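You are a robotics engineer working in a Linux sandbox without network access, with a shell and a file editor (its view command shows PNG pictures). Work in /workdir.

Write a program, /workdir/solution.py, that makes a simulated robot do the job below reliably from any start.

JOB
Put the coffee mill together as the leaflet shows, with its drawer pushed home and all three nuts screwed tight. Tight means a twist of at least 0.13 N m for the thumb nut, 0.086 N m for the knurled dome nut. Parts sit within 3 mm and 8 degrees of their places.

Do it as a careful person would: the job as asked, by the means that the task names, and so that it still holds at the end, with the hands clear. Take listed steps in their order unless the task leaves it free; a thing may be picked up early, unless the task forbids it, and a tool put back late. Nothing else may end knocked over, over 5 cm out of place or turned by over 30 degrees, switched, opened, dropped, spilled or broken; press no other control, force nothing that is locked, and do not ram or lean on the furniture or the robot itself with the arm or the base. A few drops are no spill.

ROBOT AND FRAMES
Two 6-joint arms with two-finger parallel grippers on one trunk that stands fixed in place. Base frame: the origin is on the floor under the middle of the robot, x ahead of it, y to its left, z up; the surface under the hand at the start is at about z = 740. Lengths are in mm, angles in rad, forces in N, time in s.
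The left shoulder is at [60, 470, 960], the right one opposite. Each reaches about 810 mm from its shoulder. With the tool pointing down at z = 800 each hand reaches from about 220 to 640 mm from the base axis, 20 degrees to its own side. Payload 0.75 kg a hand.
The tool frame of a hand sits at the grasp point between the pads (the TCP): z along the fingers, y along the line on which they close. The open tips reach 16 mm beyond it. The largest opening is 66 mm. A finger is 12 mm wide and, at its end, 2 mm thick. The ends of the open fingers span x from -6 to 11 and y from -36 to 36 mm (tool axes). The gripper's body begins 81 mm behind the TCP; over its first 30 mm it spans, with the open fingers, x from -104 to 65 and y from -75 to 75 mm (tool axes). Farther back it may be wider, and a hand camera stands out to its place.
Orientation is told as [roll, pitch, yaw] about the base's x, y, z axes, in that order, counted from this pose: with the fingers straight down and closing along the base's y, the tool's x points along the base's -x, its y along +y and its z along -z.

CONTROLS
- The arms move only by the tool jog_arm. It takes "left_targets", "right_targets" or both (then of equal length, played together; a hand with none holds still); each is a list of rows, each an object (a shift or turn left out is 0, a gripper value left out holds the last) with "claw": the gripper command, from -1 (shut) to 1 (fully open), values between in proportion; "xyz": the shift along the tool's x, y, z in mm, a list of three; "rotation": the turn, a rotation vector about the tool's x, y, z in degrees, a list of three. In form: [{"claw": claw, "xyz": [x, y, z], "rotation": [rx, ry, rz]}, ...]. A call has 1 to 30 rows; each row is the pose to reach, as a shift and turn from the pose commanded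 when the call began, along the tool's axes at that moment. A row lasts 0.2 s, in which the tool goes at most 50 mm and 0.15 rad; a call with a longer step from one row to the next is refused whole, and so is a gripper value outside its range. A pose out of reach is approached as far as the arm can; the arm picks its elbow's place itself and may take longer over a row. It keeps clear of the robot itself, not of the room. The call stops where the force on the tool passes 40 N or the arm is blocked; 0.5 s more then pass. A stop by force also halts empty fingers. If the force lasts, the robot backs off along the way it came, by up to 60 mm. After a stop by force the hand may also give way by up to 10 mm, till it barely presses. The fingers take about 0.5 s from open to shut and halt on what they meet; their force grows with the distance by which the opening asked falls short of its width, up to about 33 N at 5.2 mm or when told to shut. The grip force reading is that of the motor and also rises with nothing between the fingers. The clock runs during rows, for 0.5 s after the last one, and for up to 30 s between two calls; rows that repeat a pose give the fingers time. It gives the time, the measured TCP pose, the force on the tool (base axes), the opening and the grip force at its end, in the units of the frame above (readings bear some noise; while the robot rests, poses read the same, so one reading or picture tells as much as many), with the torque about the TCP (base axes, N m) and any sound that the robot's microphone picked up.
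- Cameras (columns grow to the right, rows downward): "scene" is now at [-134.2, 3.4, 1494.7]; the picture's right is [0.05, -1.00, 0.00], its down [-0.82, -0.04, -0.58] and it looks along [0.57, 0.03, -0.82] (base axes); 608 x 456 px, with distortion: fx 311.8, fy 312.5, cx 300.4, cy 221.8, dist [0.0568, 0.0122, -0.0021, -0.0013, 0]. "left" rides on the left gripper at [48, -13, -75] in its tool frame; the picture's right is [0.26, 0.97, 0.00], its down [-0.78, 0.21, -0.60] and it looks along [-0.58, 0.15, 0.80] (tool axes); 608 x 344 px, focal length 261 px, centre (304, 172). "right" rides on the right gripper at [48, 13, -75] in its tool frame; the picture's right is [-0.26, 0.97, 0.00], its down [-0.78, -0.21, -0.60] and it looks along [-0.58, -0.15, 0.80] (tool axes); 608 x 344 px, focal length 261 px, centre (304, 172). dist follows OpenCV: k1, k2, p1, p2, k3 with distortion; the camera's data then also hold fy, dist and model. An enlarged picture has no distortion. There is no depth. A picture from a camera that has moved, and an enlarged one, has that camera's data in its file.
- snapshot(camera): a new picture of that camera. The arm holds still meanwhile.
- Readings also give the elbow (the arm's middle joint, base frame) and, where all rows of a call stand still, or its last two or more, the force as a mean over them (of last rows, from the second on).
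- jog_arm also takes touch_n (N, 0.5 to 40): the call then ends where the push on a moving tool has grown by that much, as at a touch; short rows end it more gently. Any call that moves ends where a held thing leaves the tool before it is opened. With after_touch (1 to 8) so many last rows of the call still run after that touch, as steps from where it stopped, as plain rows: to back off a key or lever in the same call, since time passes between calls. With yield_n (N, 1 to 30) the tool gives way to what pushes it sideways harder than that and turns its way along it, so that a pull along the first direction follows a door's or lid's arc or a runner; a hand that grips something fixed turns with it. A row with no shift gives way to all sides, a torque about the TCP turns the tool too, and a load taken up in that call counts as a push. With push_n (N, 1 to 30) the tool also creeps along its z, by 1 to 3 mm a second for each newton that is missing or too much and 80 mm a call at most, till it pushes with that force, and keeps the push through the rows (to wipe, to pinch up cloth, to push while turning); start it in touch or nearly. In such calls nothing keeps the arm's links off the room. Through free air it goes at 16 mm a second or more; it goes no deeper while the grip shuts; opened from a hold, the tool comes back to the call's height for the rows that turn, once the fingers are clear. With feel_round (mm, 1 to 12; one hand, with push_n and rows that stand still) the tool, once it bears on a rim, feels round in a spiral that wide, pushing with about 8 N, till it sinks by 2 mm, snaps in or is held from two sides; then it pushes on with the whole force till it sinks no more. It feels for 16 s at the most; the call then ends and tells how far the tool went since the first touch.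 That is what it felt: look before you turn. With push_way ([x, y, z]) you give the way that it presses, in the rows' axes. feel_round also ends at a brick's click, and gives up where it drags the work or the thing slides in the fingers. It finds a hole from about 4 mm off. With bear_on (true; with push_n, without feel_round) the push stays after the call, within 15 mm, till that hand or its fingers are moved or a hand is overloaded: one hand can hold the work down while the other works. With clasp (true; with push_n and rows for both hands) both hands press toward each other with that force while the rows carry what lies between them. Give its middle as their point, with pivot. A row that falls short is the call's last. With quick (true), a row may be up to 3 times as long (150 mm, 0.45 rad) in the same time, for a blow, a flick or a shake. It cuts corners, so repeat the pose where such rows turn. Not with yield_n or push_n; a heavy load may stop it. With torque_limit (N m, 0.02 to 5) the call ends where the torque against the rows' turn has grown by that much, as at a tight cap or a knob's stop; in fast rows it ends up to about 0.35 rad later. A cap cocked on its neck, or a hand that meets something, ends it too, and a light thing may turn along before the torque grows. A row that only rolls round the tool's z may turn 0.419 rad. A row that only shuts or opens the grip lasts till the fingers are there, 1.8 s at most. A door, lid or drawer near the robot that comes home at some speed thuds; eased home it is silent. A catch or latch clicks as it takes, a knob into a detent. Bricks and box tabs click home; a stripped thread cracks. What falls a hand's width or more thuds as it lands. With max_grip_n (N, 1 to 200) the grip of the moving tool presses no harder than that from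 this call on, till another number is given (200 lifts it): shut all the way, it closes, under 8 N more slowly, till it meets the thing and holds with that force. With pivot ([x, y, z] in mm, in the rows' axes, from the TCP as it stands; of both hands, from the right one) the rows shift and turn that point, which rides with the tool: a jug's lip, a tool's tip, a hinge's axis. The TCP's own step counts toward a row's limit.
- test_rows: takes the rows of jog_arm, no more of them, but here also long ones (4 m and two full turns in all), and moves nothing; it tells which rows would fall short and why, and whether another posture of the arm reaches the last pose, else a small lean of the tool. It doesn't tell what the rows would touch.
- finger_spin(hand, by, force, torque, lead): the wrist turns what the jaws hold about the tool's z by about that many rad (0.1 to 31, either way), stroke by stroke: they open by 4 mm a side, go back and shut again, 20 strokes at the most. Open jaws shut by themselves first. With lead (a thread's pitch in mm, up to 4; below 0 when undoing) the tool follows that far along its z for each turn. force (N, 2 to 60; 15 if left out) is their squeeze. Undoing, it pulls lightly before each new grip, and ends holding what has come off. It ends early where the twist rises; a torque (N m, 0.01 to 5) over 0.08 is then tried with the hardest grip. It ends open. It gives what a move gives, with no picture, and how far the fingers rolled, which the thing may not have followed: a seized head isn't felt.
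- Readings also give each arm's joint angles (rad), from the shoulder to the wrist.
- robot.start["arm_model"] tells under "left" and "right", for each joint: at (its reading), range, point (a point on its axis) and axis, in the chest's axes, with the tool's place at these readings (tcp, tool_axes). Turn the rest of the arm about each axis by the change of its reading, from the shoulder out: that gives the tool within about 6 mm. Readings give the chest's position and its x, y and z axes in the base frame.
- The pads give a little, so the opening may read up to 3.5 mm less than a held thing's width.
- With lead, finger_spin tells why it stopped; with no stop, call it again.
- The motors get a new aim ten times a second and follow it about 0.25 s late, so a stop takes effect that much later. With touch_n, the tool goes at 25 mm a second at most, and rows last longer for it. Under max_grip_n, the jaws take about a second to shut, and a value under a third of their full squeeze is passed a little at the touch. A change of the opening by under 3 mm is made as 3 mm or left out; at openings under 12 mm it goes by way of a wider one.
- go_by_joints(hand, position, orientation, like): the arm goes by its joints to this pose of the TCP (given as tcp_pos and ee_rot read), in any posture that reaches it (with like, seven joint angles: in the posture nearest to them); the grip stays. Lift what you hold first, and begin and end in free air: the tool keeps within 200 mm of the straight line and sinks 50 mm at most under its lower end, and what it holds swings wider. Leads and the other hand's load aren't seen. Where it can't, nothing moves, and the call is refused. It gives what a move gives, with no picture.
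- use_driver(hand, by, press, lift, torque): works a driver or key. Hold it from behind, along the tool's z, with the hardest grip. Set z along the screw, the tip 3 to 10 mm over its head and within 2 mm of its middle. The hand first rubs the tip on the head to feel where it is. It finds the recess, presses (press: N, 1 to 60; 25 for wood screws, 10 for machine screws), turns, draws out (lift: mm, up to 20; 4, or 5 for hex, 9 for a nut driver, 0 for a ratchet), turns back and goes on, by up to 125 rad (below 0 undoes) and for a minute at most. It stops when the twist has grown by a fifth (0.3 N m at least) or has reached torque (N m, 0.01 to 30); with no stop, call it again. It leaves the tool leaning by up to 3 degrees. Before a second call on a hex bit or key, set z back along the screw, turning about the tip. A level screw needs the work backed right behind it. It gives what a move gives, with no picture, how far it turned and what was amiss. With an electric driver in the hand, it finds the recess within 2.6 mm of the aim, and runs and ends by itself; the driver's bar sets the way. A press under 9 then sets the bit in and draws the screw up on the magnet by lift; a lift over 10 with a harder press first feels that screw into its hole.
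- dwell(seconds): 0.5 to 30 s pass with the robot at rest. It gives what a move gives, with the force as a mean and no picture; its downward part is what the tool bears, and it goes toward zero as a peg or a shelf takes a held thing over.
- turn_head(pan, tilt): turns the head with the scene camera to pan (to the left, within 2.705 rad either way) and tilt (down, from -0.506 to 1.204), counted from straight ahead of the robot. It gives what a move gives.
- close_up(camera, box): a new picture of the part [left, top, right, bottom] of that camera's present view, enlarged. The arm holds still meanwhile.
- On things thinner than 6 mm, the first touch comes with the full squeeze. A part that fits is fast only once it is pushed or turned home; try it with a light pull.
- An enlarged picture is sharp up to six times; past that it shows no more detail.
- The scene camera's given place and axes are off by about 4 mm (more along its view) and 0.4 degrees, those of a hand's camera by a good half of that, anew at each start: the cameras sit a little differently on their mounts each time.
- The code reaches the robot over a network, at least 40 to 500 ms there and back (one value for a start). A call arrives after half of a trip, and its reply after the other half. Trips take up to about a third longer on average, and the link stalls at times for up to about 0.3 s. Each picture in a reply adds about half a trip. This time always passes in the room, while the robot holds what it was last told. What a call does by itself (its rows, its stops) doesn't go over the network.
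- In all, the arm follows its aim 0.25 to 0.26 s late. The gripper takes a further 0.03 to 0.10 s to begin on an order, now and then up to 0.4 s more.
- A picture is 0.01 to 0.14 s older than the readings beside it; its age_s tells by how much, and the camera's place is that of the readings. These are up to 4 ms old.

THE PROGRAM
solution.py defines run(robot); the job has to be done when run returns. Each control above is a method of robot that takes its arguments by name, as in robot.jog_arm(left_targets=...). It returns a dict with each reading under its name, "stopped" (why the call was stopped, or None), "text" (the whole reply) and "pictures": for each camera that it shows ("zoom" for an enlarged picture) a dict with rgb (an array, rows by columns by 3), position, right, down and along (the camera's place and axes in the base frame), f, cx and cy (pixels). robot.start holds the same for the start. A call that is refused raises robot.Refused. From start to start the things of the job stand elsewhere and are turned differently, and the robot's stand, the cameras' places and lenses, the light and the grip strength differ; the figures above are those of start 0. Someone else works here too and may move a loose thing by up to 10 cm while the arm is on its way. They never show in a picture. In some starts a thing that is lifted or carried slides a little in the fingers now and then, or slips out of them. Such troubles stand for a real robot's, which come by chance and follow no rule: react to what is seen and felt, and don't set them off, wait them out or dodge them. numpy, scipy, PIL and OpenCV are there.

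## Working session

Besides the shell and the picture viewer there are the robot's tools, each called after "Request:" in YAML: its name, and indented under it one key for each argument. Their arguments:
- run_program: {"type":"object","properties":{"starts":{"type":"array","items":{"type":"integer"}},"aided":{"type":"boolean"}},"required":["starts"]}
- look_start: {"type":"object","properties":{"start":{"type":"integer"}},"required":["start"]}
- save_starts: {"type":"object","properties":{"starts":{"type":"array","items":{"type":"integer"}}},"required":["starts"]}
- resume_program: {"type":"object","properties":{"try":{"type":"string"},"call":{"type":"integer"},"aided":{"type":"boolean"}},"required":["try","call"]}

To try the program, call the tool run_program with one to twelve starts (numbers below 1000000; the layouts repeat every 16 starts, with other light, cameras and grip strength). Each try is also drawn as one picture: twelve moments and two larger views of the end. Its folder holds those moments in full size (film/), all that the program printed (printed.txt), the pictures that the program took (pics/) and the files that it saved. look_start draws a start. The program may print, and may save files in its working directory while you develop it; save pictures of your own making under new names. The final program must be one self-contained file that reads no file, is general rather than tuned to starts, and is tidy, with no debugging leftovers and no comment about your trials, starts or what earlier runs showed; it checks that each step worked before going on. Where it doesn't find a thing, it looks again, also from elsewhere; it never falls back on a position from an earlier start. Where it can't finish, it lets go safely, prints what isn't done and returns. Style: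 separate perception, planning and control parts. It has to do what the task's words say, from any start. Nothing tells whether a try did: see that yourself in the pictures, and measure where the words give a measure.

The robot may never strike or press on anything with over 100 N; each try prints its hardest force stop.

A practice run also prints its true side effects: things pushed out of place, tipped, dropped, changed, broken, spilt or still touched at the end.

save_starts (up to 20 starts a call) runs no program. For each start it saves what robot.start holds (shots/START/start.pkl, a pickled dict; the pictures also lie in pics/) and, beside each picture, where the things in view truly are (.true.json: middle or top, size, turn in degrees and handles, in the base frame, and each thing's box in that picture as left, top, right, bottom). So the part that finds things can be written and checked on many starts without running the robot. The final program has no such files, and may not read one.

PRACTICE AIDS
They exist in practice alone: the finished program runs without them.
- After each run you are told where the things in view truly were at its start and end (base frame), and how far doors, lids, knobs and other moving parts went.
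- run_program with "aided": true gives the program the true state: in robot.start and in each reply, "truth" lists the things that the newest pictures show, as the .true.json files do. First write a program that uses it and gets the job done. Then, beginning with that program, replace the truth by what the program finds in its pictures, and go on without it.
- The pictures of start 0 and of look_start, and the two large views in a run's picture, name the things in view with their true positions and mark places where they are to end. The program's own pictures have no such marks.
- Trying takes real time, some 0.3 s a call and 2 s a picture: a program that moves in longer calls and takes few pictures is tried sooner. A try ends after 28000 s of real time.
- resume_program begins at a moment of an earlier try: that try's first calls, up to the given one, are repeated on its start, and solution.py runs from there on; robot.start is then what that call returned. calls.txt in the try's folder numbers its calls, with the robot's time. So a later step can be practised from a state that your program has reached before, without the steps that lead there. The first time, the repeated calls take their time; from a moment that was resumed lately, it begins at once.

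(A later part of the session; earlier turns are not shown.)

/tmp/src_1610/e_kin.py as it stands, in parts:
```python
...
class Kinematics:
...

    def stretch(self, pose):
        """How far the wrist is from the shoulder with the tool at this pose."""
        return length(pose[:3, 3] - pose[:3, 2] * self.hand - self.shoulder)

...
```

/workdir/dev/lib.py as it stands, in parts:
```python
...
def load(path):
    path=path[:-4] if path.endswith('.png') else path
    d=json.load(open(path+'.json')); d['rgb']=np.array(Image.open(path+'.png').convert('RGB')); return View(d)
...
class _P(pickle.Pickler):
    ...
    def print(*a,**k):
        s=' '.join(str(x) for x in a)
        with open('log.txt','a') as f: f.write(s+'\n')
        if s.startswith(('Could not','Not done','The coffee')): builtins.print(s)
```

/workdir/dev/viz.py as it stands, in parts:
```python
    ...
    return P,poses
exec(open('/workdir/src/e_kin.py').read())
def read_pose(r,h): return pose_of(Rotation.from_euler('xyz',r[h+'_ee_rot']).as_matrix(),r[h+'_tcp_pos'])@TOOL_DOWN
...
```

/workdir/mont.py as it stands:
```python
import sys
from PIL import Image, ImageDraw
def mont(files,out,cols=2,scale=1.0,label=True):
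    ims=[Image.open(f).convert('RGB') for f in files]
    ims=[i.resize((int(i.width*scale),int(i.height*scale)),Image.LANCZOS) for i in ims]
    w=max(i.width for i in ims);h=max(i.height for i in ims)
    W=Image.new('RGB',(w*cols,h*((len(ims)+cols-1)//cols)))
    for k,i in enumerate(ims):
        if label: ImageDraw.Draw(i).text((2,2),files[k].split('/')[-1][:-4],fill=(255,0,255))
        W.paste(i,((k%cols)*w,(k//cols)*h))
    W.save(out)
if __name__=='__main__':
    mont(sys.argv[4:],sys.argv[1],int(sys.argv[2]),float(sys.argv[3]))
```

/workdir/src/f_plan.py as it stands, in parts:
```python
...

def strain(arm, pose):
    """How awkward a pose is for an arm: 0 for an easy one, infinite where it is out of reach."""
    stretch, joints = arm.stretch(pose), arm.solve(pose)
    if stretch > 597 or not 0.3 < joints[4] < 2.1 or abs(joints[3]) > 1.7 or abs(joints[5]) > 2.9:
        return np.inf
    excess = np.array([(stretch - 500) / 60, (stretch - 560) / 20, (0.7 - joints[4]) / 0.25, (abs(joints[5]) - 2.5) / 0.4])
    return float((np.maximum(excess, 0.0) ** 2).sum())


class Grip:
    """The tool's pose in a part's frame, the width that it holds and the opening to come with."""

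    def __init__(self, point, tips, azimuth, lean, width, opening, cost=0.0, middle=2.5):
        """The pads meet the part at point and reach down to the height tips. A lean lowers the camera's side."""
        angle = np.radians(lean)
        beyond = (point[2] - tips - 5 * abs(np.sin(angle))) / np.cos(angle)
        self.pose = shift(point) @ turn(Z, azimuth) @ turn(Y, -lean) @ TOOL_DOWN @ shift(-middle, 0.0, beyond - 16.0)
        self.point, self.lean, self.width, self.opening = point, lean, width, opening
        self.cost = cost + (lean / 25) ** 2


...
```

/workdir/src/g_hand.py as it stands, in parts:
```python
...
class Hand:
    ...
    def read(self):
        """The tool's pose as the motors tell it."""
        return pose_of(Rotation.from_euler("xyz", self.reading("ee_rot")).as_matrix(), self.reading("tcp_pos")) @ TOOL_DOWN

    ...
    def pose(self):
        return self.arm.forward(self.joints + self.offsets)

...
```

View /workdir/start0/pics/000_scene.png

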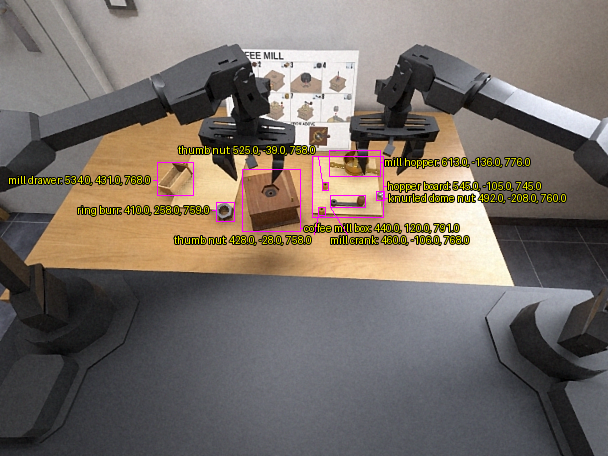

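View /workdir/runs/035_start9/film.png

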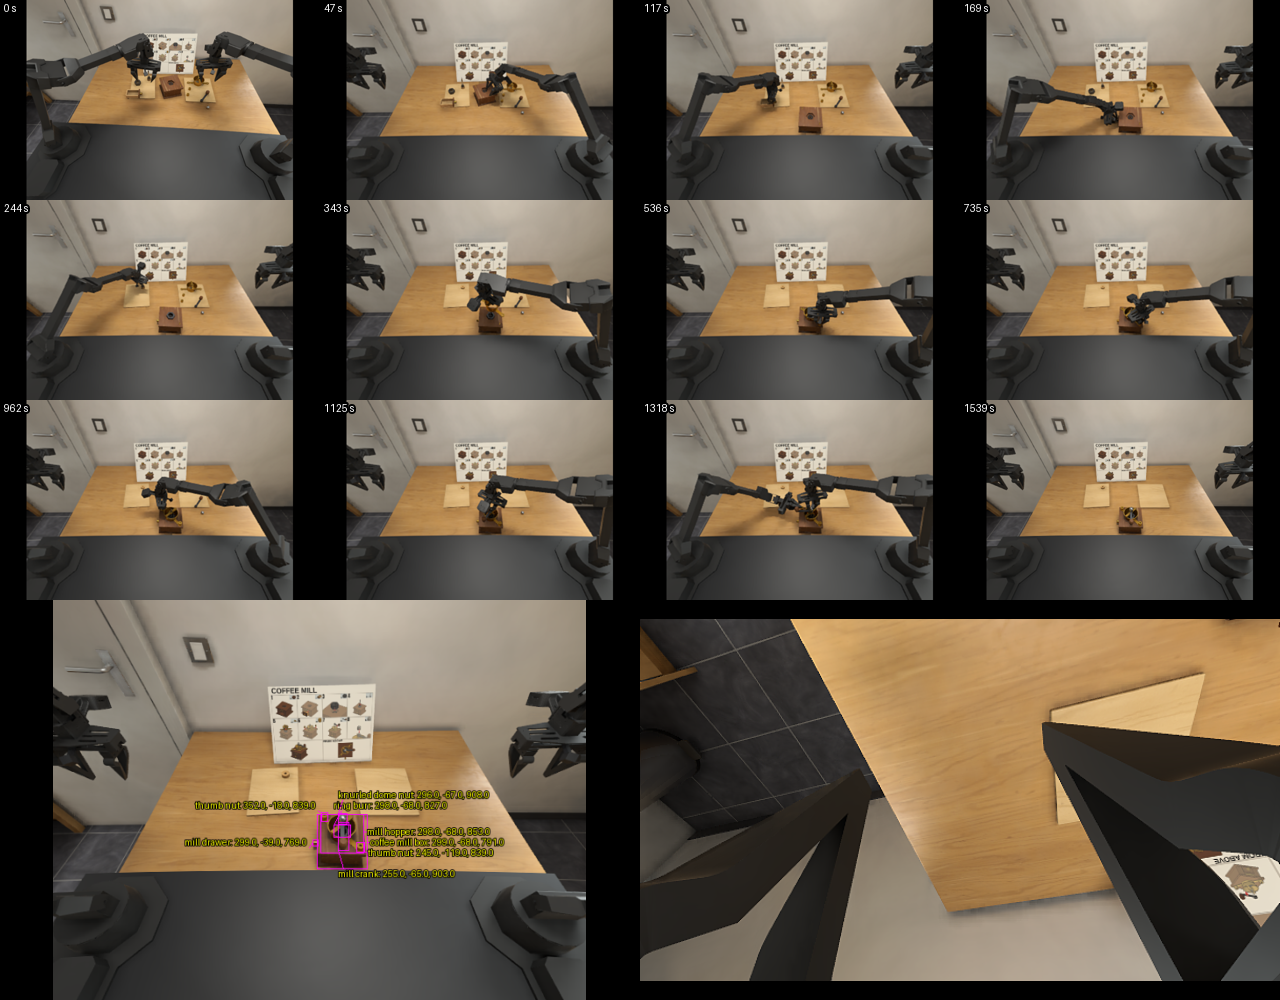

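```bash
cd /workdir; cat runs/035_start10/log.txt | cut -c1-420 | head -40; echo; cat runs/035_start12/log.txt | cut -c1-420 | head -50; cat runs/035_start0/printed.txt | tail -5; python3 - <<'E'
import json,glob
for n in range(16):
    T=json.load(open(glob.glob('/workdir/shots/%d/pics/*scene.true.json'%n)[0]))
    T=T if isinstance(T,list) else T.get('things',T)
    print(n,'; '.join('%s %s y%s t%s'%(t['name'].split()[-2 if 'nut' in t['name'] else -1],[int(v) for v in t['centre']],t['yaw'],t.get('tilt')) for t in T if 'board' not in t['name']))
E
```

```text
  [1] other 0.75 n485 [ 2.8  0.9 -0.7  0.  -0.1  0.2]
  [2] other 0.72 n491 [ 0.7 -2.6  2.3  0.4  0.1 -0.1]
  [3] box 0.58 n462 [13.8 -4.9  4.2 -0.1 -1.8  1.2]
  [4] box 0.69 n401 [ -7.8 -13.4  -6.1   1.7   4.9  -5. ]
  [5] box 0.72 n404 [-2.7 -0.5 -5.  -0.4  0.5 -0.2]
DONE find the parts t=40
== SAVED t00 call 18
  [6] box 0.78 n300 [ 6.5  2.   2.7  0.4 -0.2 -0.3]
  [7] box 0.79 n277 [-0.9  0.1  0.3 -0.2  0.3  0.3]
  [8] box 0.77 n295 [ 1.1  4.5  0.6 -0.4 -0.7  5.7]
  [9] box 0.82 n285 [ 0.  -0.8 -0.2 -0.1  0.1 -0. ]
  [10] box 0.80 n271 [-0.1 -0.5  0.5 -0.1  0.1  0. ]
  [11] box 0.81 n296 [-0.9  0.8 -0.6 -0.1  0.1  0.7]
DONE bring the box within reach t=129
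== SAVED t01 call 46
Could not put in the drawer: no hand can take the drawer.
  TROUBLE call 47 box [295, -70, 791] y-178.0 t0; drawer [572, 105, 769] y-174.0 t0; burr [431, 248, 759] y-111.0 t17; spindle [629, 126, 804] y-88.0 t0; hopper [635, -346, 776] y139.0 t0; crank [440, -290, 768] y94.0 t0; thumb [520, -195, 758] y90.0 t0; thumb [520, -255, 758] y90.0 t0; dome [460, -373, 750] y100.0 t0
== SAVED trouble47 call 47
  [12] box 0.68 n395 [-7.9  1.3 -5.9  0.1  0.2 -0.1]
Could not put in the drawer: no hand can take the drawer.
  TROUBLE call 55 box [295, -70, 791] y-178.0 t0; drawer [572, 105, 769] y-174.0 t0; burr [431, 248, 759] y-111.0 t17; spindle [629, 126, 804] y-88.0 t0; hopper [635, -346, 776] y139.0 t0; crank [440, -290, 768] y94.0 t0; thumb [520, -195, 758] y90.0 t0; thumb [520, -255, 758] y90.0 t0; dome [460, -373, 750] y100.0 t0
== SAVED trouble55 call 55
  [13] box 0.68 n396 [-0.4  0.1 -5.8  0.1  0.2 -0. ]
Could not put in the drawer: no hand can take the drawer.
  TROUBLE call 62 box [295, -70, 791] y-178.0 t0; drawer [572, 105, 769] y-174.0 t0; burr [431, 248, 759] y-111.0 t17; spindle [629, 126, 804] y-88.0 t0; hopper [635, -346, 776] y139.0 t0; crank [440, -290, 768] y94.0 t0; thumb [520, -195, 758] y90.0 t0; thumb [520, -255, 758] y90.0 t0; dome [460, -373, 750] y100.0 t0
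== SAVED trouble62 call 62
  [14] box 0.68 n395 [-0.2  0.1 -5.9  0.   0.2  0. ]
Could not put in the drawer: no hand can take the drawer.
  TROUBLE call 69 box [295, -70, 791] y-178.0 t0; drawer [572, 105, 769] y-174.0 t0; burr [431, 248, 759] y-111.0 t17; spindle [629, 126, 804] y-88.0 t0; hopper [635, -346, 776] y139.0 t0; crank [440, -290, 768] y94.0 t0; thumb [520, -195, 758] y90.0 t0; thumb [520, -255, 758] y90.0 t0; dome [460, -373, 750] y100.0 t0
== SAVED trouble69 call 69
Not done: put in the drawer, push the drawer home, put in the ring burr, put in the spindle, put on the hopper, put on the first thumb nut, tighten the first thumb nut, put on the second thumb nut, tighten the second thumb nut, put on the crank, put on the dome nut, tighten the dome nut, turn the crank as the leaflet shows.

  [1] other 0.75 n491 [-2.9  2.3  2.5 -0.3  0.1  0.3]
  [2] other 0.77 n484 [ 0.7  1.9  2.9  0.  -0.  -0.3]
  [3] box 0.63 n414 [  0.1 -11.2   1.3   1.3  -2.3  -3.8]
  [4] box 0.61 n374 [ -9.1 -10.5  -3.2   0.4   2.6  -0.8]
  [5] box 0.75 n409 [-1.2 -0.1  2.6 -0.1  0.1 -0.2]
DONE find the parts t=35
== SAVED t00 call 18
  [6] box 0.74 n297 [ 2.5 -1.6  0.6 -0.1  0.1  0.2]
  [7] box 0.77 n298 [0.2 0.6 0.4 0.  0.1 0.2]
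  [8] box 0.76 n294 [-0.4  3.  -0.8 -0.1 -0.1  2.9]
DONE bring the box within reach t=94
== SAVED t01 call 32
PICK drawer left -20 36.5
  [9] drawer 0.24 n436 [-11.5   8.5  -1.9   6.   -1.4   3.4]
Could not put in the drawer: the drawer is not where it was.
  TROUBLE call 36 box [294, -68, 791] y-175.0 t0; drawer [523, 292, 759] y73.0 t0; burr [630, 224, 762] y157.0 t0; spindle [641, 94, 804] y-90.0 t0; hopper [620, -355, 776] y3.0 t0; crank [460, -306, 768] y-90.0 t0; thumb [480, -231, 758] y-88.0 t0; thumb [527, -236, 758] y117.0 t0; dome [377, -333, 750] y105.0 t0; leaflet [819, -76, 873] y-90.0 t0
== SAVED trouble36 call 36
  [10] box 0.67 n397 [-2.4  0.9  1.1 -0.3 -0.1 -0.3]
Could not put in the drawer: no hand can take the drawer.
  TROUBLE call 44 box [294, -68, 791] y-175.0 t0; drawer [523, 292, 759] y73.0 t0; burr [630, 224, 762] y157.0 t0; spindle [641, 94, 804] y-90.0 t0; hopper [620, -355, 776] y3.0 t0; crank [460, -306, 768] y-90.0 t0; thumb [480, -231, 758] y-88.0 t0; thumb [527, -236, 758] y117.0 t0; dome [377, -333, 750] y105.0 t0
== SAVED trouble44 call 44
  [11] box 0.67 n397 [ 0.1 -0.5  1.1 -0.3 -0.1  0. ]
Could not put in the drawer: no hand can take the drawer.
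  TROUBLE call 51 box [294, -68, 791] y-175.0 t0; drawer [523, 292, 759] y73.0 t0; burr [630, 224, 762] y157.0 t0; spindle [641, 94, 804] y-90.0 t0; hopper [620, -355, 776] y3.0 t0; crank [460, -306, 768] y-90.0 t0; thumb [480, -231, 758] y-88.0 t0; thumb [527, -236, 758] y117.0 t0; dome [377, -333, 750] y105.0 t0
== SAVED trouble51 call 51
  [12] box 0.68 n397 [ 0.1 -0.5  1.1 -0.3 -0.1 -0. ]
Could not put in the drawer: no hand can take the drawer.
  TROUBLE call 58 box [294, -68, 791] y-175.0 t0; drawer [523, 292, 759] y73.0 t0; burr [630, 224, 762] y157.0 t0; spindle [641, 94, 804] y-90.0 t0; hopper [620, -355, 776] y3.0 t0; crank [460, -306, 768] y-90.0 t0; thumb [480, -231, 758] y-88.0 t0; thumb [527, -236, 758] y117.0 t0; dome [377, -333, 750] y105.0 t0
== SAVED trouble58 call 58
Not done: put in the drawer, push the drawer home, put in the ring burr, put in the spindle, put on the hopper, put on the first thumb nut, tighten the first thumb nut, put on the second thumb nut, tighten the second thumb nut, put on the crank, put on the dome nut, tighten the dome nut, turn the crank as the leaflet shows.
0 box [440, 120, 791] y-164.0 t0; drawer [534, 431, 768] y68.0 t12; burr [410, 258, 759] y86.0 t18; spindle [613, 280, 804] y-93.0 t0; hopper [613, -136, 776] y80.0 t0; crank [460, -106, 768] y-90.0 t0; thumb [428, -28, 758] y-35.0 t0; thumb [525, -39, 758] y-108.0 t0; dome [492, -208, 760] y148.0 t0
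1 box [585, 14, 791] y80.0 t0; drawer [500, 296, 769] y143.0 t0; burr [492, 176, 762] y-5.0 t0; spindle [667, 184, 804] y-90.0 t0; hopper [655, -205, 776] y-90.0 t0; crank [423, -264, 758] y24.0 t0; thumb [553, -165, 758] y-104.0 t0; thumb [494, -156, 758] y69.0 t0; dome [576, -355, 750] y-166.0 t0
2 box [460, 105, 791] y0.0 t0; drawer [437, 384, 769] y115.0 t0; burr [507, 274, 762] y12.0 t0; spindle [614, 284, 804] y-94.0 t0; hopper [605, -105, 776] y-90.0 t0; crank [383, -143, 758] y39.0 t0; thumb [468, -72, 758] y45.0 t0; thumb [520, -105, 758] y90.0 t0; dome [436, -226, 750] y101.0 t0
3 box [525, 71, 791] y-107.0 t0; drawer [575, 379, 768] y-166.0 t11; burr [483, 277, 762] y82.0 t0; spindle [627, 228, 804] y-91.0 t0; hopper [605, -155, 776] y-90.0 t0; crank [451, -287, 764] y133.0 t9; thumb [567, -283, 748] y-24.0 t0; thumb [492, -134, 758] y150.0 t0; dome [473, -180, 760] y147.0 t0
4 box [525, 17, 791] y-79.0 t0; drawer [474, 335, 767] y-109.0 t11; burr [447, 147, 762] y16.0 t0; spindle [620, 181, 804] y-89.0 t0; hopper [621, -198, 776] y-89.0 t0; crank [433, -246, 768] y-46.0 t0; thumb [442, -136, 758] y-4.0 t0; thumb [533, -209, 758] y-153.0 t0; dome [445, -335, 750] y-177.0 t0
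5 box [487, 61, 791] y-94.0 t0; drawer [477, 384, 767] y-156.0 t10; burr [460, 189, 762] y163.0 t0; spindle [615, 230, 804] y-90.0 t0; hopper [622, -267, 775] y92.0 t7; crank [501, -297, 758] y144.0 t0; thumb [443, -150, 758] y40.0 t0; thumb [522, -66, 758] y-99.0 t0; dome [369, -194, 750] y-111.0 t0
6 box [520, 8, 791] y-92.0 t0; drawer [459, 285, 769] y-27.0 t0; burr [562, 181, 762] y32.0 t0; spindle [626, 194, 804] y-86.0 t0; hopper [613, -192, 776] y100.0 t0; crank [472, -266, 768] y86.0 t0; thumb [521, -129, 758] y50.0 t0; thumb [476, -138, 758] y-129.0 t0; dome [401, -288, 750] y174.0 t0
7 box [496, 7, 791] y20.0 t0; drawer [445, 291, 769] y-58.0 t0; burr [616, 273, 762] y-27.0 t0; spindle [626, 179, 804] y-88.0 t0; hopper [630, -248, 776] y-92.0 t0; crank [480, -226, 768] y20.0 t0; thumb [536, -116, 758] y176.0 t0; thumb [471, -120, 758] y-70.0 t0; dome [459, -308, 760] y31.0 t0
8 box [459, 16, 791] y-114.0 t0; drawer [536, 329, 769] y-148.0 t0; burr [570, 181, 762] y-36.0 t0; spindle [636, 201, 804] y-84.0 t0; hopper [644, -262, 776] y2.0 t0; crank [408, -277, 765] y59.0 t13; thumb [475, -126, 758] y-129.0 t0; thumb [521, -141, 758] y-173.0 t0; dome [496, -332, 750] y156.0 t0
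9 box [525, -40, 791] y17.0 t0; drawer [457, 220, 769] y3.0 t0; burr [574, 216, 762] y-49.0 t0; spindle [625, 133, 804] y-86.0 t0; hopper [605, -255, 776] y-90.0 t0; crank [464, -284, 768] y-36.0 t0; thumb [536, -186, 758] y-124.0 t0; thumb [478, -168, 758] y136.0 t0; dome [379, -297, 750] y-12.0 t0
10 box [500, -48, 791] y-84.0 t0; drawer [572, 105, 769] y-174.0 t0; burr [431, 248, 759] y-111.0 t17; spindle [629, 126, 804] y-88.0 t0; hopper [635, -346, 776] y139.0 t0; crank [440, -290, 768] y94.0 t0; thumb [520, -195, 758] y90.0 t0; thumb [520, -255, 758] y90.0 t0; dome [460, -373, 750] y100.0 t0
11 box [566, 5, 791] y82.0 t0; drawer [432, 261, 769] y-48.0 t12; burr [567, 301, 760] y-86.0 t21; spindle [626, 151, 804] y-91.0 t0; hopper [605, -205, 776] y-90.0 t0; crank [408, -300, 765] y55.0 t12; thumb [534, -148, 758] y108.0 t0; thumb [600, -331, 748] y16.0 t0; dome [546, -337, 750] y88.0 t0
12 box [493, -76, 791] y-106.0 t0; drawer [521, 239, 769] y70.0 t12; burr [630, 224, 762] y157.0 t0; spindle [641, 94, 804] y-90.0 t0; hopper [620, -355, 776] y3.0 t0; crank [460, -306, 768] y-90.0 t0; thumb [480, -231, 758] y-88.0 t0; thumb [527, -236, 758] y117.0 t0; dome [377, -333, 750] y105.0 t0
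13 box [439, 14, 791] y-64.0 t0; drawer [590, 280, 769] y63.0 t0; burr [446, 158, 762] y74.0 t0; spindle [615, 180, 804] y-90.0 t0; hopper [605, -205, 776] y-90.0 t0; crank [390, -278, 764] y-1.0 t7; thumb [460, -139, 758] y-5.0 t0; thumb [520, -205, 758] y90.0 t0; dome [475, -255, 760] y70.0 t0
14 box [480, 1, 791] y100.0 t0; drawer [493, 314, 769] y-112.0 t13; burr [623, 293, 762] y159.0 t0; spindle [620, 186, 804] y-82.0 t0; hopper [605, -205, 776] y-90.0 t0; crank [561, -326, 758] y179.0 t0; thumb [432, -131, 758] y68.0 t0; thumb [512, -189, 758] y23.0 t0; dome [414, -312, 750] y-75.0 t0
15 box [521, -46, 791] y-81.0 t0; drawer [498, 248, 769] y162.0 t0; burr [405, 142, 758] y163.0 t15; spindle [611, 117, 804] y-95.0 t0; hopper [605, -255, 776] y-90.0 t0; crank [460, -256, 768] y-90.0 t0; thumb [525, -167, 758] y162.0 t0; thumb [533, -216, 758] y41.0 t0; dome [485, -381, 750] y93.0 t0
```

```bash
cd /workdir; for d in runs/035_start*; do echo $d $(stat -c '%y' $d/fits/001.png | cut -c12-19) $(for f in $d/t??.pkl; do stat -c '%y' $f 2>/dev/null| cut -c12-16; done) ; done; cat runs/035_start0/printed.txt; cat runs/035_start9/printed.txt; head -20 runs/035_start9/calls.txt; nproc; ps aux --sort=-rss | head -5
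```

```text
runs/035_start0 19:05:15
runs/035_start10 19:04:36 19:09 19:17
runs/035_start11 19:04:05 19:08 19:16 19:18 19:18 19:19 19:21 19:22 19:24 19:35 19:37 19:48 19:49 19:51 20:04 20:05
runs/035_start12 19:04:37 19:09 19:16
runs/035_start2 19:05:14
runs/035_start3 19:04:40
runs/035_start4 19:05:17
runs/035_start5 19:05:17
runs/035_start6 19:04:41 19:09 19:16 19:18 19:18 19:19 19:21 19:22 19:24 19:35 19:37 19:48 19:49
runs/035_start7 19:04:03 19:08 19:17 19:18 19:18 19:20 19:21 19:24 19:25 19:36 19:38 19:49 19:50
runs/035_start8 19:04:06
runs/035_start9 19:04:04 19:08 19:16 19:18 19:18 19:19 19:21 19:23 19:25 19:36 19:37 19:48 19:49 19:50 20:04 20:05
The coffee mill is put together.
1 0.1 s close_up
2 3.9 s jog_arm
3 4.1 s close_up
4 7.0 s jog_arm
5 8.2 s turn_head
6 8.4 s snapshot
7 8.7 s close_up
8 8.9 s close_up
9 9.2 s close_up
10 9.4 s close_up
11 9.8 s close_up
12 10.1 s close_up
13 25.8 s jog_arm
14 25.9 s close_up
15 30.1 s jog_arm
16 33.2 s jog_arm
17 33.4 s close_up
18 37.1 s jog_arm
19 40.8 s jog_arm
20 41.6 s close_up
2
USER       PID %CPU %MEM    VSZ   RSS TTY      STAT START   TIME COMMAND
root         1  0.4  0.3  66200 13828 ?        S<Ll 13:14   1:57 /process_api --firecracker-init --addr 0.0.0.0:2024 --max-ws-buffer-size 32768 --block-local-connections --log-vsock-port 5002 --control-vsock-port 5001 --listen-vsock-port 2024 --tcp-readiness-only --auth-required
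agent     7148  0.0  0.1   7112  4208 ?        R    20:10   0:00 ps aux --sort=-rss
agent      445  0.0  0.0   6028  3532 ?        Ss   13:14   0:00 bash /dev/fd/3
```

```bash
cd /workdir; for s in 6 7 9 11; do echo == $s; grep -v "feed\|^  off\|height\|SAVED" runs/035_start$s/log.txt | awk '/PICK/{p=1} /DONE/{p=0} p' | grep -v "box 0" | cut -c1-110 | head -42; done
```

```text
== 6
PICK drawer left 15 0.5
  [9] drawer 0.64 n474 [ 4.1  2.2  1.3 -0.2 -0.3  0.1]
  [10] drawer 0.59 n553 [ 1.  -0.8  0.9 -0.1 -0.1 -0.2]
  opening 55.2 [ 0.07 -0.4   0.63 -0.53  0.28 -0.05] 22.9
  [11] drawer 0.56 n546 [ 0.2  0.6 -1.4 -0.   0.1  0.5]
  held [-0.86  0.13  2.18 -0.2  -0.56 -0.52] 55.2
  [12] drawer 0.63 n436 [-0.1  0.1  0.  -0.   0.  -0. ]
  [14] drawer 0.64 n437 [-0.  0.  0.  0.  0.  0.]
  [16] drawer 0.54 n338 [-0.   0.2 -0.   0.2  0.1  0.1]
  drawer [ -0.92 -48.73   0.49  -0.28  -0.13  -1.1 ] [-4.3  8.7  5.2]
PICK ring left 25 6.3
  [20] ring 0.81 n289 [1.7 3.5 0.1 0.4 0.2 0. ]
  [21] ring 0.82 n355 [-0.6 -0.1 -0.4  0.1  0.   0.1]
  opening 43.6 [ 2.05 -1.36  0.24 -0.4  -0.48 -0.21] 22.8
  [22] ring 0.79 n333 [ 0.1 -0.1 -0.   0.1  0.1  0. ]
  held [ 0.34 -0.06 -0.21 -0.11  0.2   0.11] 43.6
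  [23] ring 0.79 n195 [ 0.   0.1 -0.   0.1 -0.  -0. ]
  [25] ring 0.78 n298 [-0.  0.  0. -0.  0.  0.]
  [27] ring 0.79 n212 [ 0.1  0.1 -4.3 -0.  -0.3  0.4]
  seen [0.6 0.6] [ 1.  -1.  10.8]
  [30] ring 0.75 n114 [ 0.3 -0.4  0.6  0.1 -0.2 -0.3]
  CHECK ring [-0.28  0.37  0.62 -0.06  0.24 -0.32]
PICK spindle left 25 2.5
  [31] spindle 0.59 n176 [ 2.8  2.3 -0.5  0.   0.  -4.2]
  [32] spindle 0.60 n213 [-0.7  0.7 -0.4  0.1  0.1  0.1]
  opening 9.0 [-0.31  0.15 -0.5   0.    0.54  0.01] 23.2
  [33] spindle 0.65 n184 [ 1.6 -0.5 -0.1  0.3  0.3  3.5]
  held [-1.77  0.05  0.71 -1.39 -0.01 -3.08] 9.0
  [34] spindle 0.58 n183 [-0.3  0.4 -0.1  0.7  0.5  0.9]
  [36] spindle 0.59 n183 [ 0.2 -0.   0.   0.  -0.1 -0.1]
  [38] spindle 0.60 n182 [-0.4  0.6 -0.   0.6  0.4 -0. ]
  [40] spindle 0.61 n154 [ 0.2 -0.7 -0.1 -0.6 -0.3  0.2]
  seen [ 0.5 -1.3] [-3.   7.2  4. ]
  [43] spindle 0.54 n109 [-0.1 -0.2 -0.6  0.1 -0.3  0.1]
  CHECK spindle [ 0.11  0.18 -0.57 -0.08  0.28  0.14]
PICK hopper right -25 3.0
  [44] hopper 0.63 n826 [-4.6 -3.8  1.2 -0.1  0.4 -0.4]
  [45] hopper 0.62 n783 [-0.4  0.6 -0.7  0.1  0.1  0.2]
  opening 21.6 [ 1.33  0.14 -0.43  0.12  0.17 -0.06] 22.7
  [46] hopper 0.62 n594 [ 0.3 -0.3  0.3 -0.3 -0.2 -0.3]
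  held [ 0.13  0.26 -0.54 -0.21  0.28  0.01] 21.6
  [47] hopper 0.65 n478 [-0.1  0.1 -0.1  0.1  0.   0.1]
== 7
PICK drawer left 15 0.6
  [12] drawer 0.57 n476 [-8.   0.6  1.9  0.2  0.6  0.3]
  [13] drawer 0.57 n539 [-0.3 -0.4 -0.8  0.   0.1 -0.1]
  opening 55.2 [ 0.29 -0.02 -0.2   0.27  0.59  0.14] 20.6
  [14] drawer 0.53 n543 [-0.3 -0.1 -1.  -0.1 -0.2  0.5]
  held [ 0.31 -0.27  0.53  0.61 -0.42 -0.18] 55.2
  [15] drawer 0.57 n421 [ 0.1  0.2  0.2  0.1 -0.1 -0. ]
  [17] drawer 0.57 n419 [-0.   0.2  0.1  0.1 -0.1  0.1]
  [19] drawer 0.50 n326 [ 0.  -0.   0.2 -0.6  0.   0.1]
  drawer [  0.45 -48.33   0.13   0.31  -0.47  -0.66] [-3.7 11.3  4.8]
PICK ring left 25 6.3
  [23] ring 0.79 n274 [-6.3  4.  -2.2  0.4  0.6 -0.2]
  [24] ring 0.79 n356 [-1.2 -0.1 -0.5  0.1  0.1 -0.1]
  opening 43.6 [-0.75  0.5  -0.03 -0.24  0.26  0.02] 21.0
  [25] ring 0.77 n316 [ 0.1 -0.1 -0.5 -0.2 -0.   0. ]
  held [-0.43 -0.04  0.44 -0.07 -0.09 -0.  ] 43.6
  [26] ring 0.70 n180 [ 0.1  0.  -0.1 -0.   0.  -0.1]
  [28] ring 0.73 n286 [-0.   0.   0.   0.  -0.   0.1]
  [30] ring 0.69 n225 [-0.   0.1  0.1  0.  -0.   0. ]
  seen [0.7 0.8] [-0.7 -0.3  4.7]
  [33] ring 0.59 n105 [ 0.2  0.3  0.8 -0.1 -0.   0.4]
  CHECK ring [-0.23 -0.27  0.77  0.14  0.01  0.43]
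PICK spindle left 30 2.6
  [34] spindle 0.62 n182 [-7.3  2.3 -1.9  0.3  0.2 -3.6]
  [35] spindle 0.61 n202 [-0.2  0.6 -2.   0.1  0.1 -0. ]
  opening 9.2 [ 0.39 -1.44  0.76  0.07  0.2  -0.18] 21.2
  [36] spindle 0.61 n180 [-0.  -0.3 -0.4 -0.2  0.5 -0.5]
  held [ 0.26 -0.26  0.69  0.69 -0.15  0.24] 9.2
  [37] spindle 0.59 n179 [-0.3  0.6  0.1  0.7  0.4 -1.3]
  [39] spindle 0.60 n179 [ 0.2  0.1 -0.   0.  -0.3 -0.7]
  [41] spindle 0.54 n182 [ 0.  -0.   0.   0.  -0.   0.6]
  [43] spindle 0.65 n150 [-0.3  0.5 -0.1  0.4  0.3 -0.9]
  seen [ 0.7 -0.9] [-1.7  1.9  4.5]
  [46] spindle 0.52 n106 [-0.2 -0.  -0.3 -0.1 -0.2  0.3]
  CHECK spindle [ 0.24  0.02 -0.34  0.11  0.25  0.29]
PICK hopper right -25 2.7
  [47] hopper 0.64 n808 [-0.2  7.1 -0.6  1.1  0.6  0.3]
  [48] hopper 0.65 n790 [ 0.6  0.1  0.4 -0.1  0.   0.1]
  opening 21.6 [-0.57 -0.45  0.61  0.25 -0.21  0.24] 20.8
  [49] hopper 0.61 n643 [ 0.1 -0.1 -0.2 -0.  -0.  -0.2]
  held [ 0.08  0.26  0.67 -0.36 -0.07  0.26] 21.6
  [50] hopper 0.65 n538 [-0.1  0.1 -0.   0.   0.1 -0. ]
== 9
PICK drawer left 15 0.6
  [9] drawer 0.62 n460 [-4.4  4.1  0.9  0.1  0.2 -0.3]
  [10] drawer 0.60 n531 [ 1.3 -0.6  0.1  0.1 -0.3  0.1]
  opening 55.1 [-0.7   1.1  -1.46  0.34  0.24  0.49] 30.0
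  [11] drawer 0.57 n541 [-0.   0.2  0.1 -0.   0.1  0. ]
  held [ 0.24 -0.16 -0.92  0.18  0.29  0.25] 55.1
  [12] drawer 0.62 n427 [ 0.   0.1  0.  -0.1 -0.  -0. ]
  [14] drawer 0.64 n429 [-0.  -0.  -0.1 -0.1  0.1 -0. ]
  [16] drawer 0.51 n336 [ 0.   0.  -0.1  0.1 -0.   0. ]
  drawer [ -0.64 -48.14   0.52  -0.41  -0.23  -0.13] [-4.8 10.   4.1]
PICK ring left 20 6.0
  [20] ring 0.77 n280 [-4.8  5.  -1.6  1.  -0.2 -0.7]
  [21] ring 0.78 n358 [-1.2 -1.1 -0.9 -0.3  0.3  0.2]
  opening 43.4 [-0.75  0.02 -0.55  0.22  0.67 -0.04] 30.3
  [22] ring 0.80 n319 [ 0.6 -0.3  0.2  0.  -0.1  0.1]
  held [-2.3  -0.02 -0.08 -0.07 -0.92  0.29] 43.4
  [23] ring 0.72 n185 [ 0.   0.  -0.   0.1 -0.   0. ]
  [25] ring 0.72 n276 [-0.   0.1  0.1  0.1 -0.   0. ]
  [27] ring 0.75 n221 [-0.  -0.   0.  -0.1  0.   0. ]
  seen [0.3 0.7] [ 0.7 -0.6  6.8]
  [30] ring 0.68 n108 [-0.  -0.4  0.9  0.   0.  -0. ]
  CHECK ring [-0.01  0.36  0.88 -0.03 -0.04 -0.03]
PICK spindle left 30 3.0
  [31] spindle 0.56 n188 [-5.   1.7 -1.9 -0.1  0.2  1.2]
  [32] spindle 0.56 n213 [-0.5  0.1 -0.1  0.1  0.   0.2]
  opening 8.8 [ 0.36 -0.02 -0.3   0.5  -0.05 -0.09] 30.7
  [33] spindle 0.64 n182 [ 0.9 -0.6 -1.  -0.2  0.3  0.9]
  held [-0.59 -0.26  0.97 -0.12  0.02 -1.06] 8.8
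  [34] spindle 0.58 n179 [ 0.1  0.4  0.1  0.5 -0.1 -0.4]
  [36] spindle 0.58 n179 [ 0.2  0.2 -0.1  0.3 -0.1 -0.3]
  [38] spindle 0.57 n173 [-0.1  2.4  0.   2.1  0.1 -0.2]
  BLOCKED spindle 14.0
  [40] spindle 0.57 n182 [ 0.2 -2.3  0.2 -2.  -0.1  0.6]
  [42] spindle 0.59 n147 [-0.   0.8 -0.1  0.8 -0.   0.1]
  seen [ 1.  -0.9] [ 1.5 -2.5  3.7]
  [45] spindle 0.55 n107 [ 0.4  0.  -0.5 -0.2 -0.2  0.1]
  CHECK spindle [-0.37 -0.03 -0.5   0.21  0.19  0.05]
PICK hopper right -20 2.2
  [46] hopper 0.63 n801 [-3.2 -2.8  0.6  0.  -0.2 -0.9]
  [47] hopper 0.62 n838 [ 1.2  0.7  0.1  0.1 -0.4  0. ]
  opening 21.4 [ 1.52 -0.42  0.26  0.01 -0.28 -0.23] 30.2
  [48] hopper 0.59 n648 [-0.6  0.1  0.5  0.2  0.3  0.4]
== 11
PICK drawer left 15 0.6
  [9] drawer 0.67 n476 [-1.4 -3.6  1.9 -0.5  0.3  0.6]
  [10] drawer 0.61 n544 [-0.4  0.3 -0.2 -0.  -0.   0.1]
  opening 54.8 [ 0.02  0.32  0.71 -0.16  0.09 -0.36] 32.9
  [11] drawer 0.54 n554 [ 0.4  0.3 -0.3  0.  -0.1  0.1]
  held [-0.39  0.02  0.87 -0.04 -0.44 -0.07] 54.8
  [12] drawer 0.60 n446 [ 0.1  0.3  0.2  0.2 -0.1 -0. ]
  [14] drawer 0.60 n443 [ 0.1 -0.1 -0.1 -0.1 -0.3 -0. ]
  [16] drawer 0.51 n345 [ 0.   0.1 -0.1  0.1 -0.1  0. ]
  drawer [  0.61 -48.69   0.32  -0.37   0.03  -0.36] [-4.8 10.   2.7]
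PICK ring left 25 6.2
  [20] ring 0.78 n287 [-2.5 -0.7  1.4 -0.4 -0.1 -0.3]
  [21] ring 0.78 n354 [ 0.1  0.5 -0.3 -0.   0.  -0.1]
  opening 43.2 [ 1.4  -1.11  0.22 -0.11 -0.43 -0.28] 33.5
  [22] ring 0.81 n331 [-0.1  0.  -0.2  0.   0.1 -0.2]
  held [ 0.59 -0.04  0.01  0.03 -0.04 -0.18] 43.2
  [23] ring 0.77 n196 [ 0.   0.  -0.1  0.  -0.  -0. ]
  [25] ring 0.72 n297 [-0.   0.1  0.1  0.  -0.  -0. ]
  [27] ring 0.70 n232 [-0.   0.   0.   0.  -0.  -0.1]
  seen [0.3 0.8] [ 1.1 -0.3  3. ]
  [30] ring 0.72 n112 [ 0.3 -0.1  0.7 -0.  -0.1  0.2]
  CHECK ring [-0.32  0.11  0.68  0.    0.1   0.21]
PICK spindle left 30 2.8
  [31] spindle 0.61 n183 [-1.2  0.2  0.4  0.3  0.   4.2]
  [32] spindle 0.60 n203 [ 0.3 -0.1 -0.2 -0.1 -0.1  0.9]
  opening 8.9 [ 0.64  0.14  1.38 -0.45 -0.56 -0.13] 33.4
  [33] spindle 0.65 n190 [-0.7  0.3 -0.3  0.2  0.8  1.3]
  held [ 1.57 -0.08  0.44 -0.41  1.28 -1.21] 8.9
  [34] spindle 0.57 n191 [ 0.1 -0.1  0.2 -0.3 -0.1 -0.9]
  [36] spindle 0.56 n190 [ 0.   0.1  0.  -0.  -0.   0.1]
  [38] spindle 0.55 n169 [-0.3  0.5 -0.1  0.6  0.3 -0.2]
  [40] spindle 0.61 n158 [ 0.1  0.2  0.1  0.  -0.1 -0.7]
  seen [ 0.7 -1. ] [-0.3 -1.9  4.4]
  [43] spindle 0.59 n109 [-0.6 -0.4 -0.8  0.2 -0.3  0.5]
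  CHECK spindle [ 0.61  0.38 -0.76 -0.17  0.31  0.53]
PICK hopper right -25 2.6
  [44] hopper 0.63 n804 [ 0.   4.2  1.   0.3  0.1 -0.6]
  [45] hopper 0.62 n795 [ 0.3  0.5  0.7 -0.1  0.  -0.1]
  opening 21.3 [ 1.32  0.22  0.11  0.1  -0.   -0.06] 32.6
  [46] hopper 0.61 n604 [-0.3 -0.1  0.  -0.  -0.  -0.1]
  held [-0.68  0.1  -0.04 -0.06  0.07  0.05] 21.3
  [47] hopper 0.63 n482 [-0.   0.1 -3.6  0.1  0.1  1.4]
```

```bash
cd /workdir; for s in 6 7 9 11; do grep "dome nut 0" runs/035_start$s/log.txt | head -8 | cut -c1-70; echo; done; f() { grep "dome nut 0" runs/035_start$1/log.txt | sed -n ${2}p | sed 's/.*\[\([0-9]*\)\] dome.*/\1/' | xargs printf "runs/035_start$1/fits/%03d.png "; }; python3 mont.py pics/m.png 3 0.7 $(f 6 1) $(f 6 2) $(f 7 1) $(f 7 2) $(f 9 1) $(f 9 2) $(f 11 1) $(f 11 2) $(f 11 3)
```

```text
  [112] dome nut 0.33 n150 [-5.3 -1.1 -2.  -0.1 -0.1  0. ]
  [114] dome nut 0.26 n149 [-7.  -0.4 -1.6 -0.1  0.6  0.1]
  [116] dome nut 0.27 n151 [-8.1 -1.  -1.2 -0.2  0.5  0.1]
  [118] dome nut 0.27 n149 [-6.7 -0.3 -1.2 -0.2  0.4 -0. ]

  [118] dome nut 0.28 n146 [0.3 4.5 0.4 0.3 0.3 0.1]
  [120] dome nut 0.38 n153 [-0.7  4.5  0.8  0.3  0.1 -0. ]
  [121] dome nut 0.31 n253 [ 0.8 -0.2  0.8 -0.   0.1  0.1]
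  [123] dome nut 0.41 n158 [-0.4  3.1  0.3 -0.3 -0.2 -0.1]
  [124] dome nut 0.31 n253 [ 0.7 -0.4 -0.3  0.1  0.4 -0.2]
  [126] dome nut 0.41 n152 [-0.9  2.5  0.8 -0.1  0.2 -0.1]
  [127] dome nut 0.30 n250 [ 0.7  0.1 -0.9  0.   0.2 -0.4]

  [114] dome nut 0.44 n147 [-3.8  3.1 -1.   0.2 -0.2 -0.1]
  [115] dome nut 0.45 n245 [ 0.  -1.   1.   0.4 -0.1 -0. ]
  [116] dome nut 0.51 n186 [ 1.   0.7  1.1  0.9 -1.2 -0. ]
  [117] dome nut 0.64 n75 [ 0.  -0.  -0.5 -0.4  0.1 -0. ]
  [119] dome nut 0.64 n133 [-0.1 -0.   0.3  0.1  0.1  0. ]
  [121] dome nut 0.61 n132 [-0.1  0.1  0.   0.4 -0.   0. ]
  [124] dome nut 0.72 n58 [ 0.3 -0.2  1.9  0.4 -0.7  0.1]
  [130] dome nut 0.69 n114 [ 0.5  0.2 -0.2 -0.   0.1  0. ]

  [112] dome nut 0.42 n146 [ 5.   4.8  2.9  0.5 -0.1 -0. ]
  [113] dome nut 0.43 n243 [-1.6 -0.9 -0.8  0.1  0.  -0.5]
  [114] dome nut 0.57 n194 [ 0.7 -0.8  0.5  0.5  0.5  0. ]
  [115] dome nut 0.63 n73 [ 0.  -0.1 -0.8 -0.   0.   0. ]
  [117] dome nut 0.66 n138 [-0.  -0.1  0.4  0.1  0.1 -0. ]
  [119] dome nut 0.69 n135 [ 0.   0.1  0.   0.5 -0.   0. ]
  [122] dome nut 0.75 n54 [-0.   0.1  0.5  0.5  0.1  0.1]
  [128] dome nut 0.74 n115 [ 0.2 -0.  -0.5 -0.1  0.   0. ]
```

View /workdir/pics/m.png

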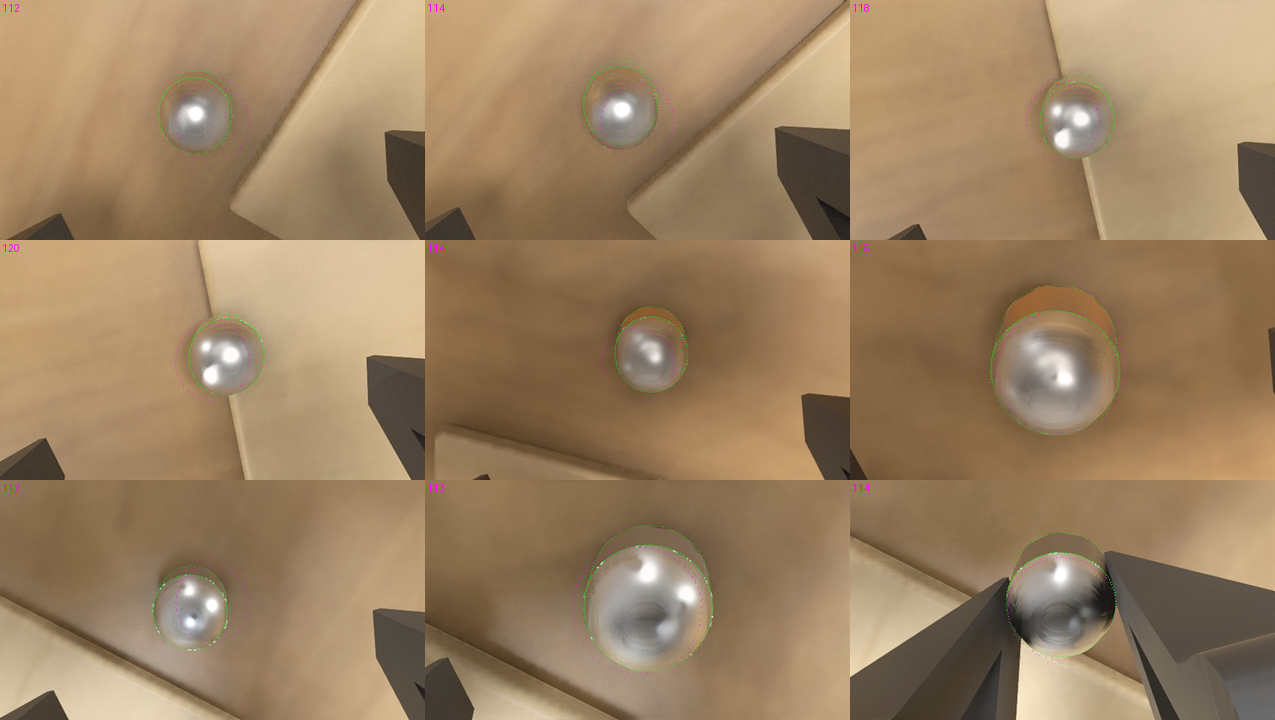

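```bash
cd /workdir
python3 - <<'E'
p='src/e_kin.py'; s=open(p).read()
old=s[s.index("    def stretch(self, pose):"):]
new='''    def reach(self, pose):
        """The way from the shoulder to the wrist with the tool at a pose, or at each of many."""
        return pose[..., :3, 3] - pose[..., :3, 2] * self.hand - self.shoulder

    def solve(self, pose):
        """The joint angles for a pose, or for each of many, with the elbow up and the wrist bent down."""
        x, y, z = np.moveaxis(self.reach(pose), -1, 0)
        span = np.clip(np.sqrt(x ** 2 + y ** 2 + z ** 2), 50.0, self.upper + self.fore - 1e-3)
        waist = np.arctan2(y, x)
        bend = np.arccos((span ** 2 - self.upper ** 2 - self.fore ** 2) / (2 * self.upper * self.fore))
        lean = np.arctan2(np.hypot(x, y), z) - np.arctan2(self.fore * np.sin(bend), self.upper + self.fore * np.cos(bend))
        forearm = Rotation.from_euler("ZY", np.stack([waist, lean + bend], -1).reshape(-1, 2))
        rest = forearm.inv().as_matrix().reshape(*waist.shape, 3, 3) @ pose[..., :3, :3]
        roll, twist = np.arctan2(rest[..., 1, 2], rest[..., 0, 2]), np.arctan2(rest[..., 2, 1], -rest[..., 2, 0])
        return np.stack([self.side * waist, lean - self.crook, bend + self.crook,
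                         self.side * roll, np.arccos(np.clip(rest[..., 2, 2], -1, 1)), self.side * twist], -1)
'''
s=s.replace(old,new); open(p,'w').write(s)

p='src/f_plan.py'; s=open(p).read()
old=s[s.index("def strain(arm, pose):"):s.index("class Grip:")]
new='''def strain(arm, pose):
    """How awkward a pose, or each of many, is for an arm: 0 for an easy one, infinite where it is out of reach."""
    stretch = np.linalg.norm(arm.reach(pose), axis=-1)
    _, _, _, roll, bend, twist = np.moveaxis(np.abs(arm.solve(pose)), -1, 0)
    excess = np.array([(stretch - 500) / 60, (stretch - 560) / 20, (0.7 - bend) / 0.25, (twist - 2.5) / 0.4])
    beyond = (stretch > 597) | (bend < 0.3) | (bend > 2.1) | (roll > 1.7) | (twist > 2.9)
    return np.where(beyond, np.inf, (np.maximum(excess, 0.0) ** 2).sum(0))


'''
s=s.replace(old,new); open(p,'w').write(s)
E
grep -n "stretch(" src/*.py dev/*.py; python3 - <<'E'
import pickle
st=pickle.load(open('/workdir/shots/0/start.pkl','rb'))
print(st['arm_model']['left']['range'])
E
python3 dev/plantest.py 0 1 2 3 4 5 6 7 8 9 10 11
```

```text
[[-3.05433, 3.05433], [-1.81514, 1.22173], [0.0, 0.0], [0.03491, 3.10669], [-3.05433, 3.05433], [-1.8326, 2.19911], [-3.05433, 3.05433]]
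0 dra l 15 1.7 | rin l 25 6.7 | spi l 25 1.8 | hop r -30 4.4 | thu r 25 2.8 | thu r -25 3.6 | cra r -5 2.7 | dom r 0 0.5 8s
1 dra l 15 0.5 | rin l 25 6.4 | spi l 30 3.5 | hop r -30 3.4 | thu r -5 0.7 | thu r 10 1.5 | cra r 0 1.6 | dom r 0 0.6 10s
2 dra l 15 0.7 | rin l 25 6.4 | spi l 25 1.8 | hop r -30 4.7 | thu r -15 1.4 | thu r 10 2.1 | cra None None inf | dom r 0 0.5 8s
3 dra l 15 0.5 | rin l 25 6.4 | spi l 25 2.0 | hop r -30 3.4 | thu r 10 0.9 | thu r 5 1.2 | cra r 0 1.6 | dom r 0 0.5 9s
4 dra l 10 2.3 | rin l 25 6.4 | spi l 25 2.5 | hop r -25 3.0 | thu r -10 0.8 | thu r 5 0.9 | cra r -5 1.8 | dom r 0 0.5 12s
5 dra l 15 0.5 | rin l 25 6.4 | spi l 25 1.9 | hop r 20 2.7 | thu r 0 0.6 | thu r 20 3.0 | cra r 0 1.6 | dom r -15 1.5 9s
6 dra l 15 0.5 | rin l 25 6.5 | spi l 30 2.6 | hop r -25 3.2 | thu r 10 0.8 | thu r 10 2.0 | cra r 0 1.6 | dom r 0 0.5 7s
7 dra l 15 0.6 | rin l 25 6.6 | spi l 30 2.6 | hop r -25 2.8 | thu r -10 0.8 | thu r -20 2.6 | cra r 0 1.6 | dom r 0 0.5 10s
8 dra l 15 0.5 | rin l 25 6.5 | spi l 30 2.5 | hop r -30 5.8 | thu r 10 0.8 | thu r 10 1.4 | cra r -10 2.0 | dom r 0 0.5 8s
9 dra l 15 0.7 | rin l 20 6.7 | spi l 30 3.9 | hop r -20 2.4 | thu r -5 0.7 | thu r 10 1.4 | cra r 0 1.6 | dom r 0 0.5 11s
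10 dra l 45 8.6 | rin l 25 6.4 | spi l 30 2.8 | hop r -20 2.2 | thu r -5 0.7 | thu r 5 0.9 | cra r 0 1.6 | dom r 0 0.5 12s
11 dra l 15 0.6 | rin l 25 6.4 | spi l 30 2.8 | hop r -25 2.6 | thu r -15 1.1 | thu r 10 1.7 | cra r -10 2.1 | dom r 0 0.5 8s
```

```bash
cd /workdir; grep -n -B3 -A8 "TROUBLE" runs/035_start7/log.txt | head -24 | cut -c1-200; ls runs/035_start9/pics | head -20; ls runs/035_start9/pics | wc -l
```

```text
108-  [50] hopper 0.65 n538 [-0.1  0.1 -0.   0.   0.1 -0. ]
109-  [51] box 0.33 n52 [ 7.5  9.9  0.6 -0.  -0.2  0.7]
110-Could not put on the hopper: the box is not where it was.
111:  TROUBLE call 170 box [295, -73, 791] y180.0 t0; drawer [295, -44, 769] y180.0 t0; burr [296, -73, 827] y-120.0 t0; spindle [295, -73, 855] y-89.0 t0; hopper [282, -72, 950] y-135.0 t0; crank [48
112-== SAVED trouble170 call 170
113-  [52] box 0.63 n431 [ 6.6 -0.8  0.7 -0.  -0.3  0. ]
114-  [53] hopper 0.63 n537 [-0.   0.1 -0.1  0.1  0.  -0. ]
115-  [54] box 0.53 n51 [ 5.7 -2.6 -0.5  0.   0.1 -0.2]
116-  feed 48.5 [ 1.8 44.9] [1.6 4.7 0.8]
117-  [55] hopper 0.66 n594 [ 0.  -0.1 -0.  -0.1 -0.1  0. ]
118-  [56] box 0.59 n65 [-0.4  1.2  1.3  0.2 -0.2  0.1]
119-  feed 43.0 [ 1.6 42. ] [1.1 4.1 1.5]
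--
267-PICK dome nut right -5 1.3
268-  [118] dome nut 0.28 n146 [0.3 4.5 0.4 0.3 0.3 0.1]
269-Could not put on the dome nut: the dome nut is not where it was.
270:  TROUBLE call 596 box [291, -76, 791] y180.0 t0; drawer [290, -47, 769] y180.0 t0; burr [290, -76, 827] y-120.0 t0; spindle [290, -76, 855] y-91.0 t2; hopper [290, -77, 853] y-135.0 t0; crank [25
271-== SAVED trouble596 call 596
272-  [119] box 0.57 n381 [-0.1  2.4 -0.2 -0.1 -0.7  0. ]
273-PICK dome nut right -10 1.3
274-  [120] dome nut 0.38 n153 [-0.7  4.5  0.8  0.3  0.1 -0. ]
275-  [121] dome nut 0.31 n253 [ 0.8 -0.2  0.8 -0.   0.1  0.1]
276-Could not put on the dome nut: the dome nut is not where it was.
277:  TROUBLE call 608 box [291, -76, 791] y180.0 t0; drawer [290, -47, 769] y180.0 t0; burr [290, -76, 827] y-120.0 t0; spindle [290, -76, 855] y-91.0 t2; hopper [290, -77, 853] y-135.0 t0; crank [25
000_left.json
000_left.png
000_right.json
000_right.png
000_scene.json
000_scene.png
001_zoom.json
001_zoom.png
003_zoom.json
003_zoom.png
007_scene.json
007_scene.png
008_zoom.json
008_zoom.png
009_zoom.json
009_zoom.png
010_zoom.json
010_zoom.png
011_zoom.json
011_zoom.png
204
```

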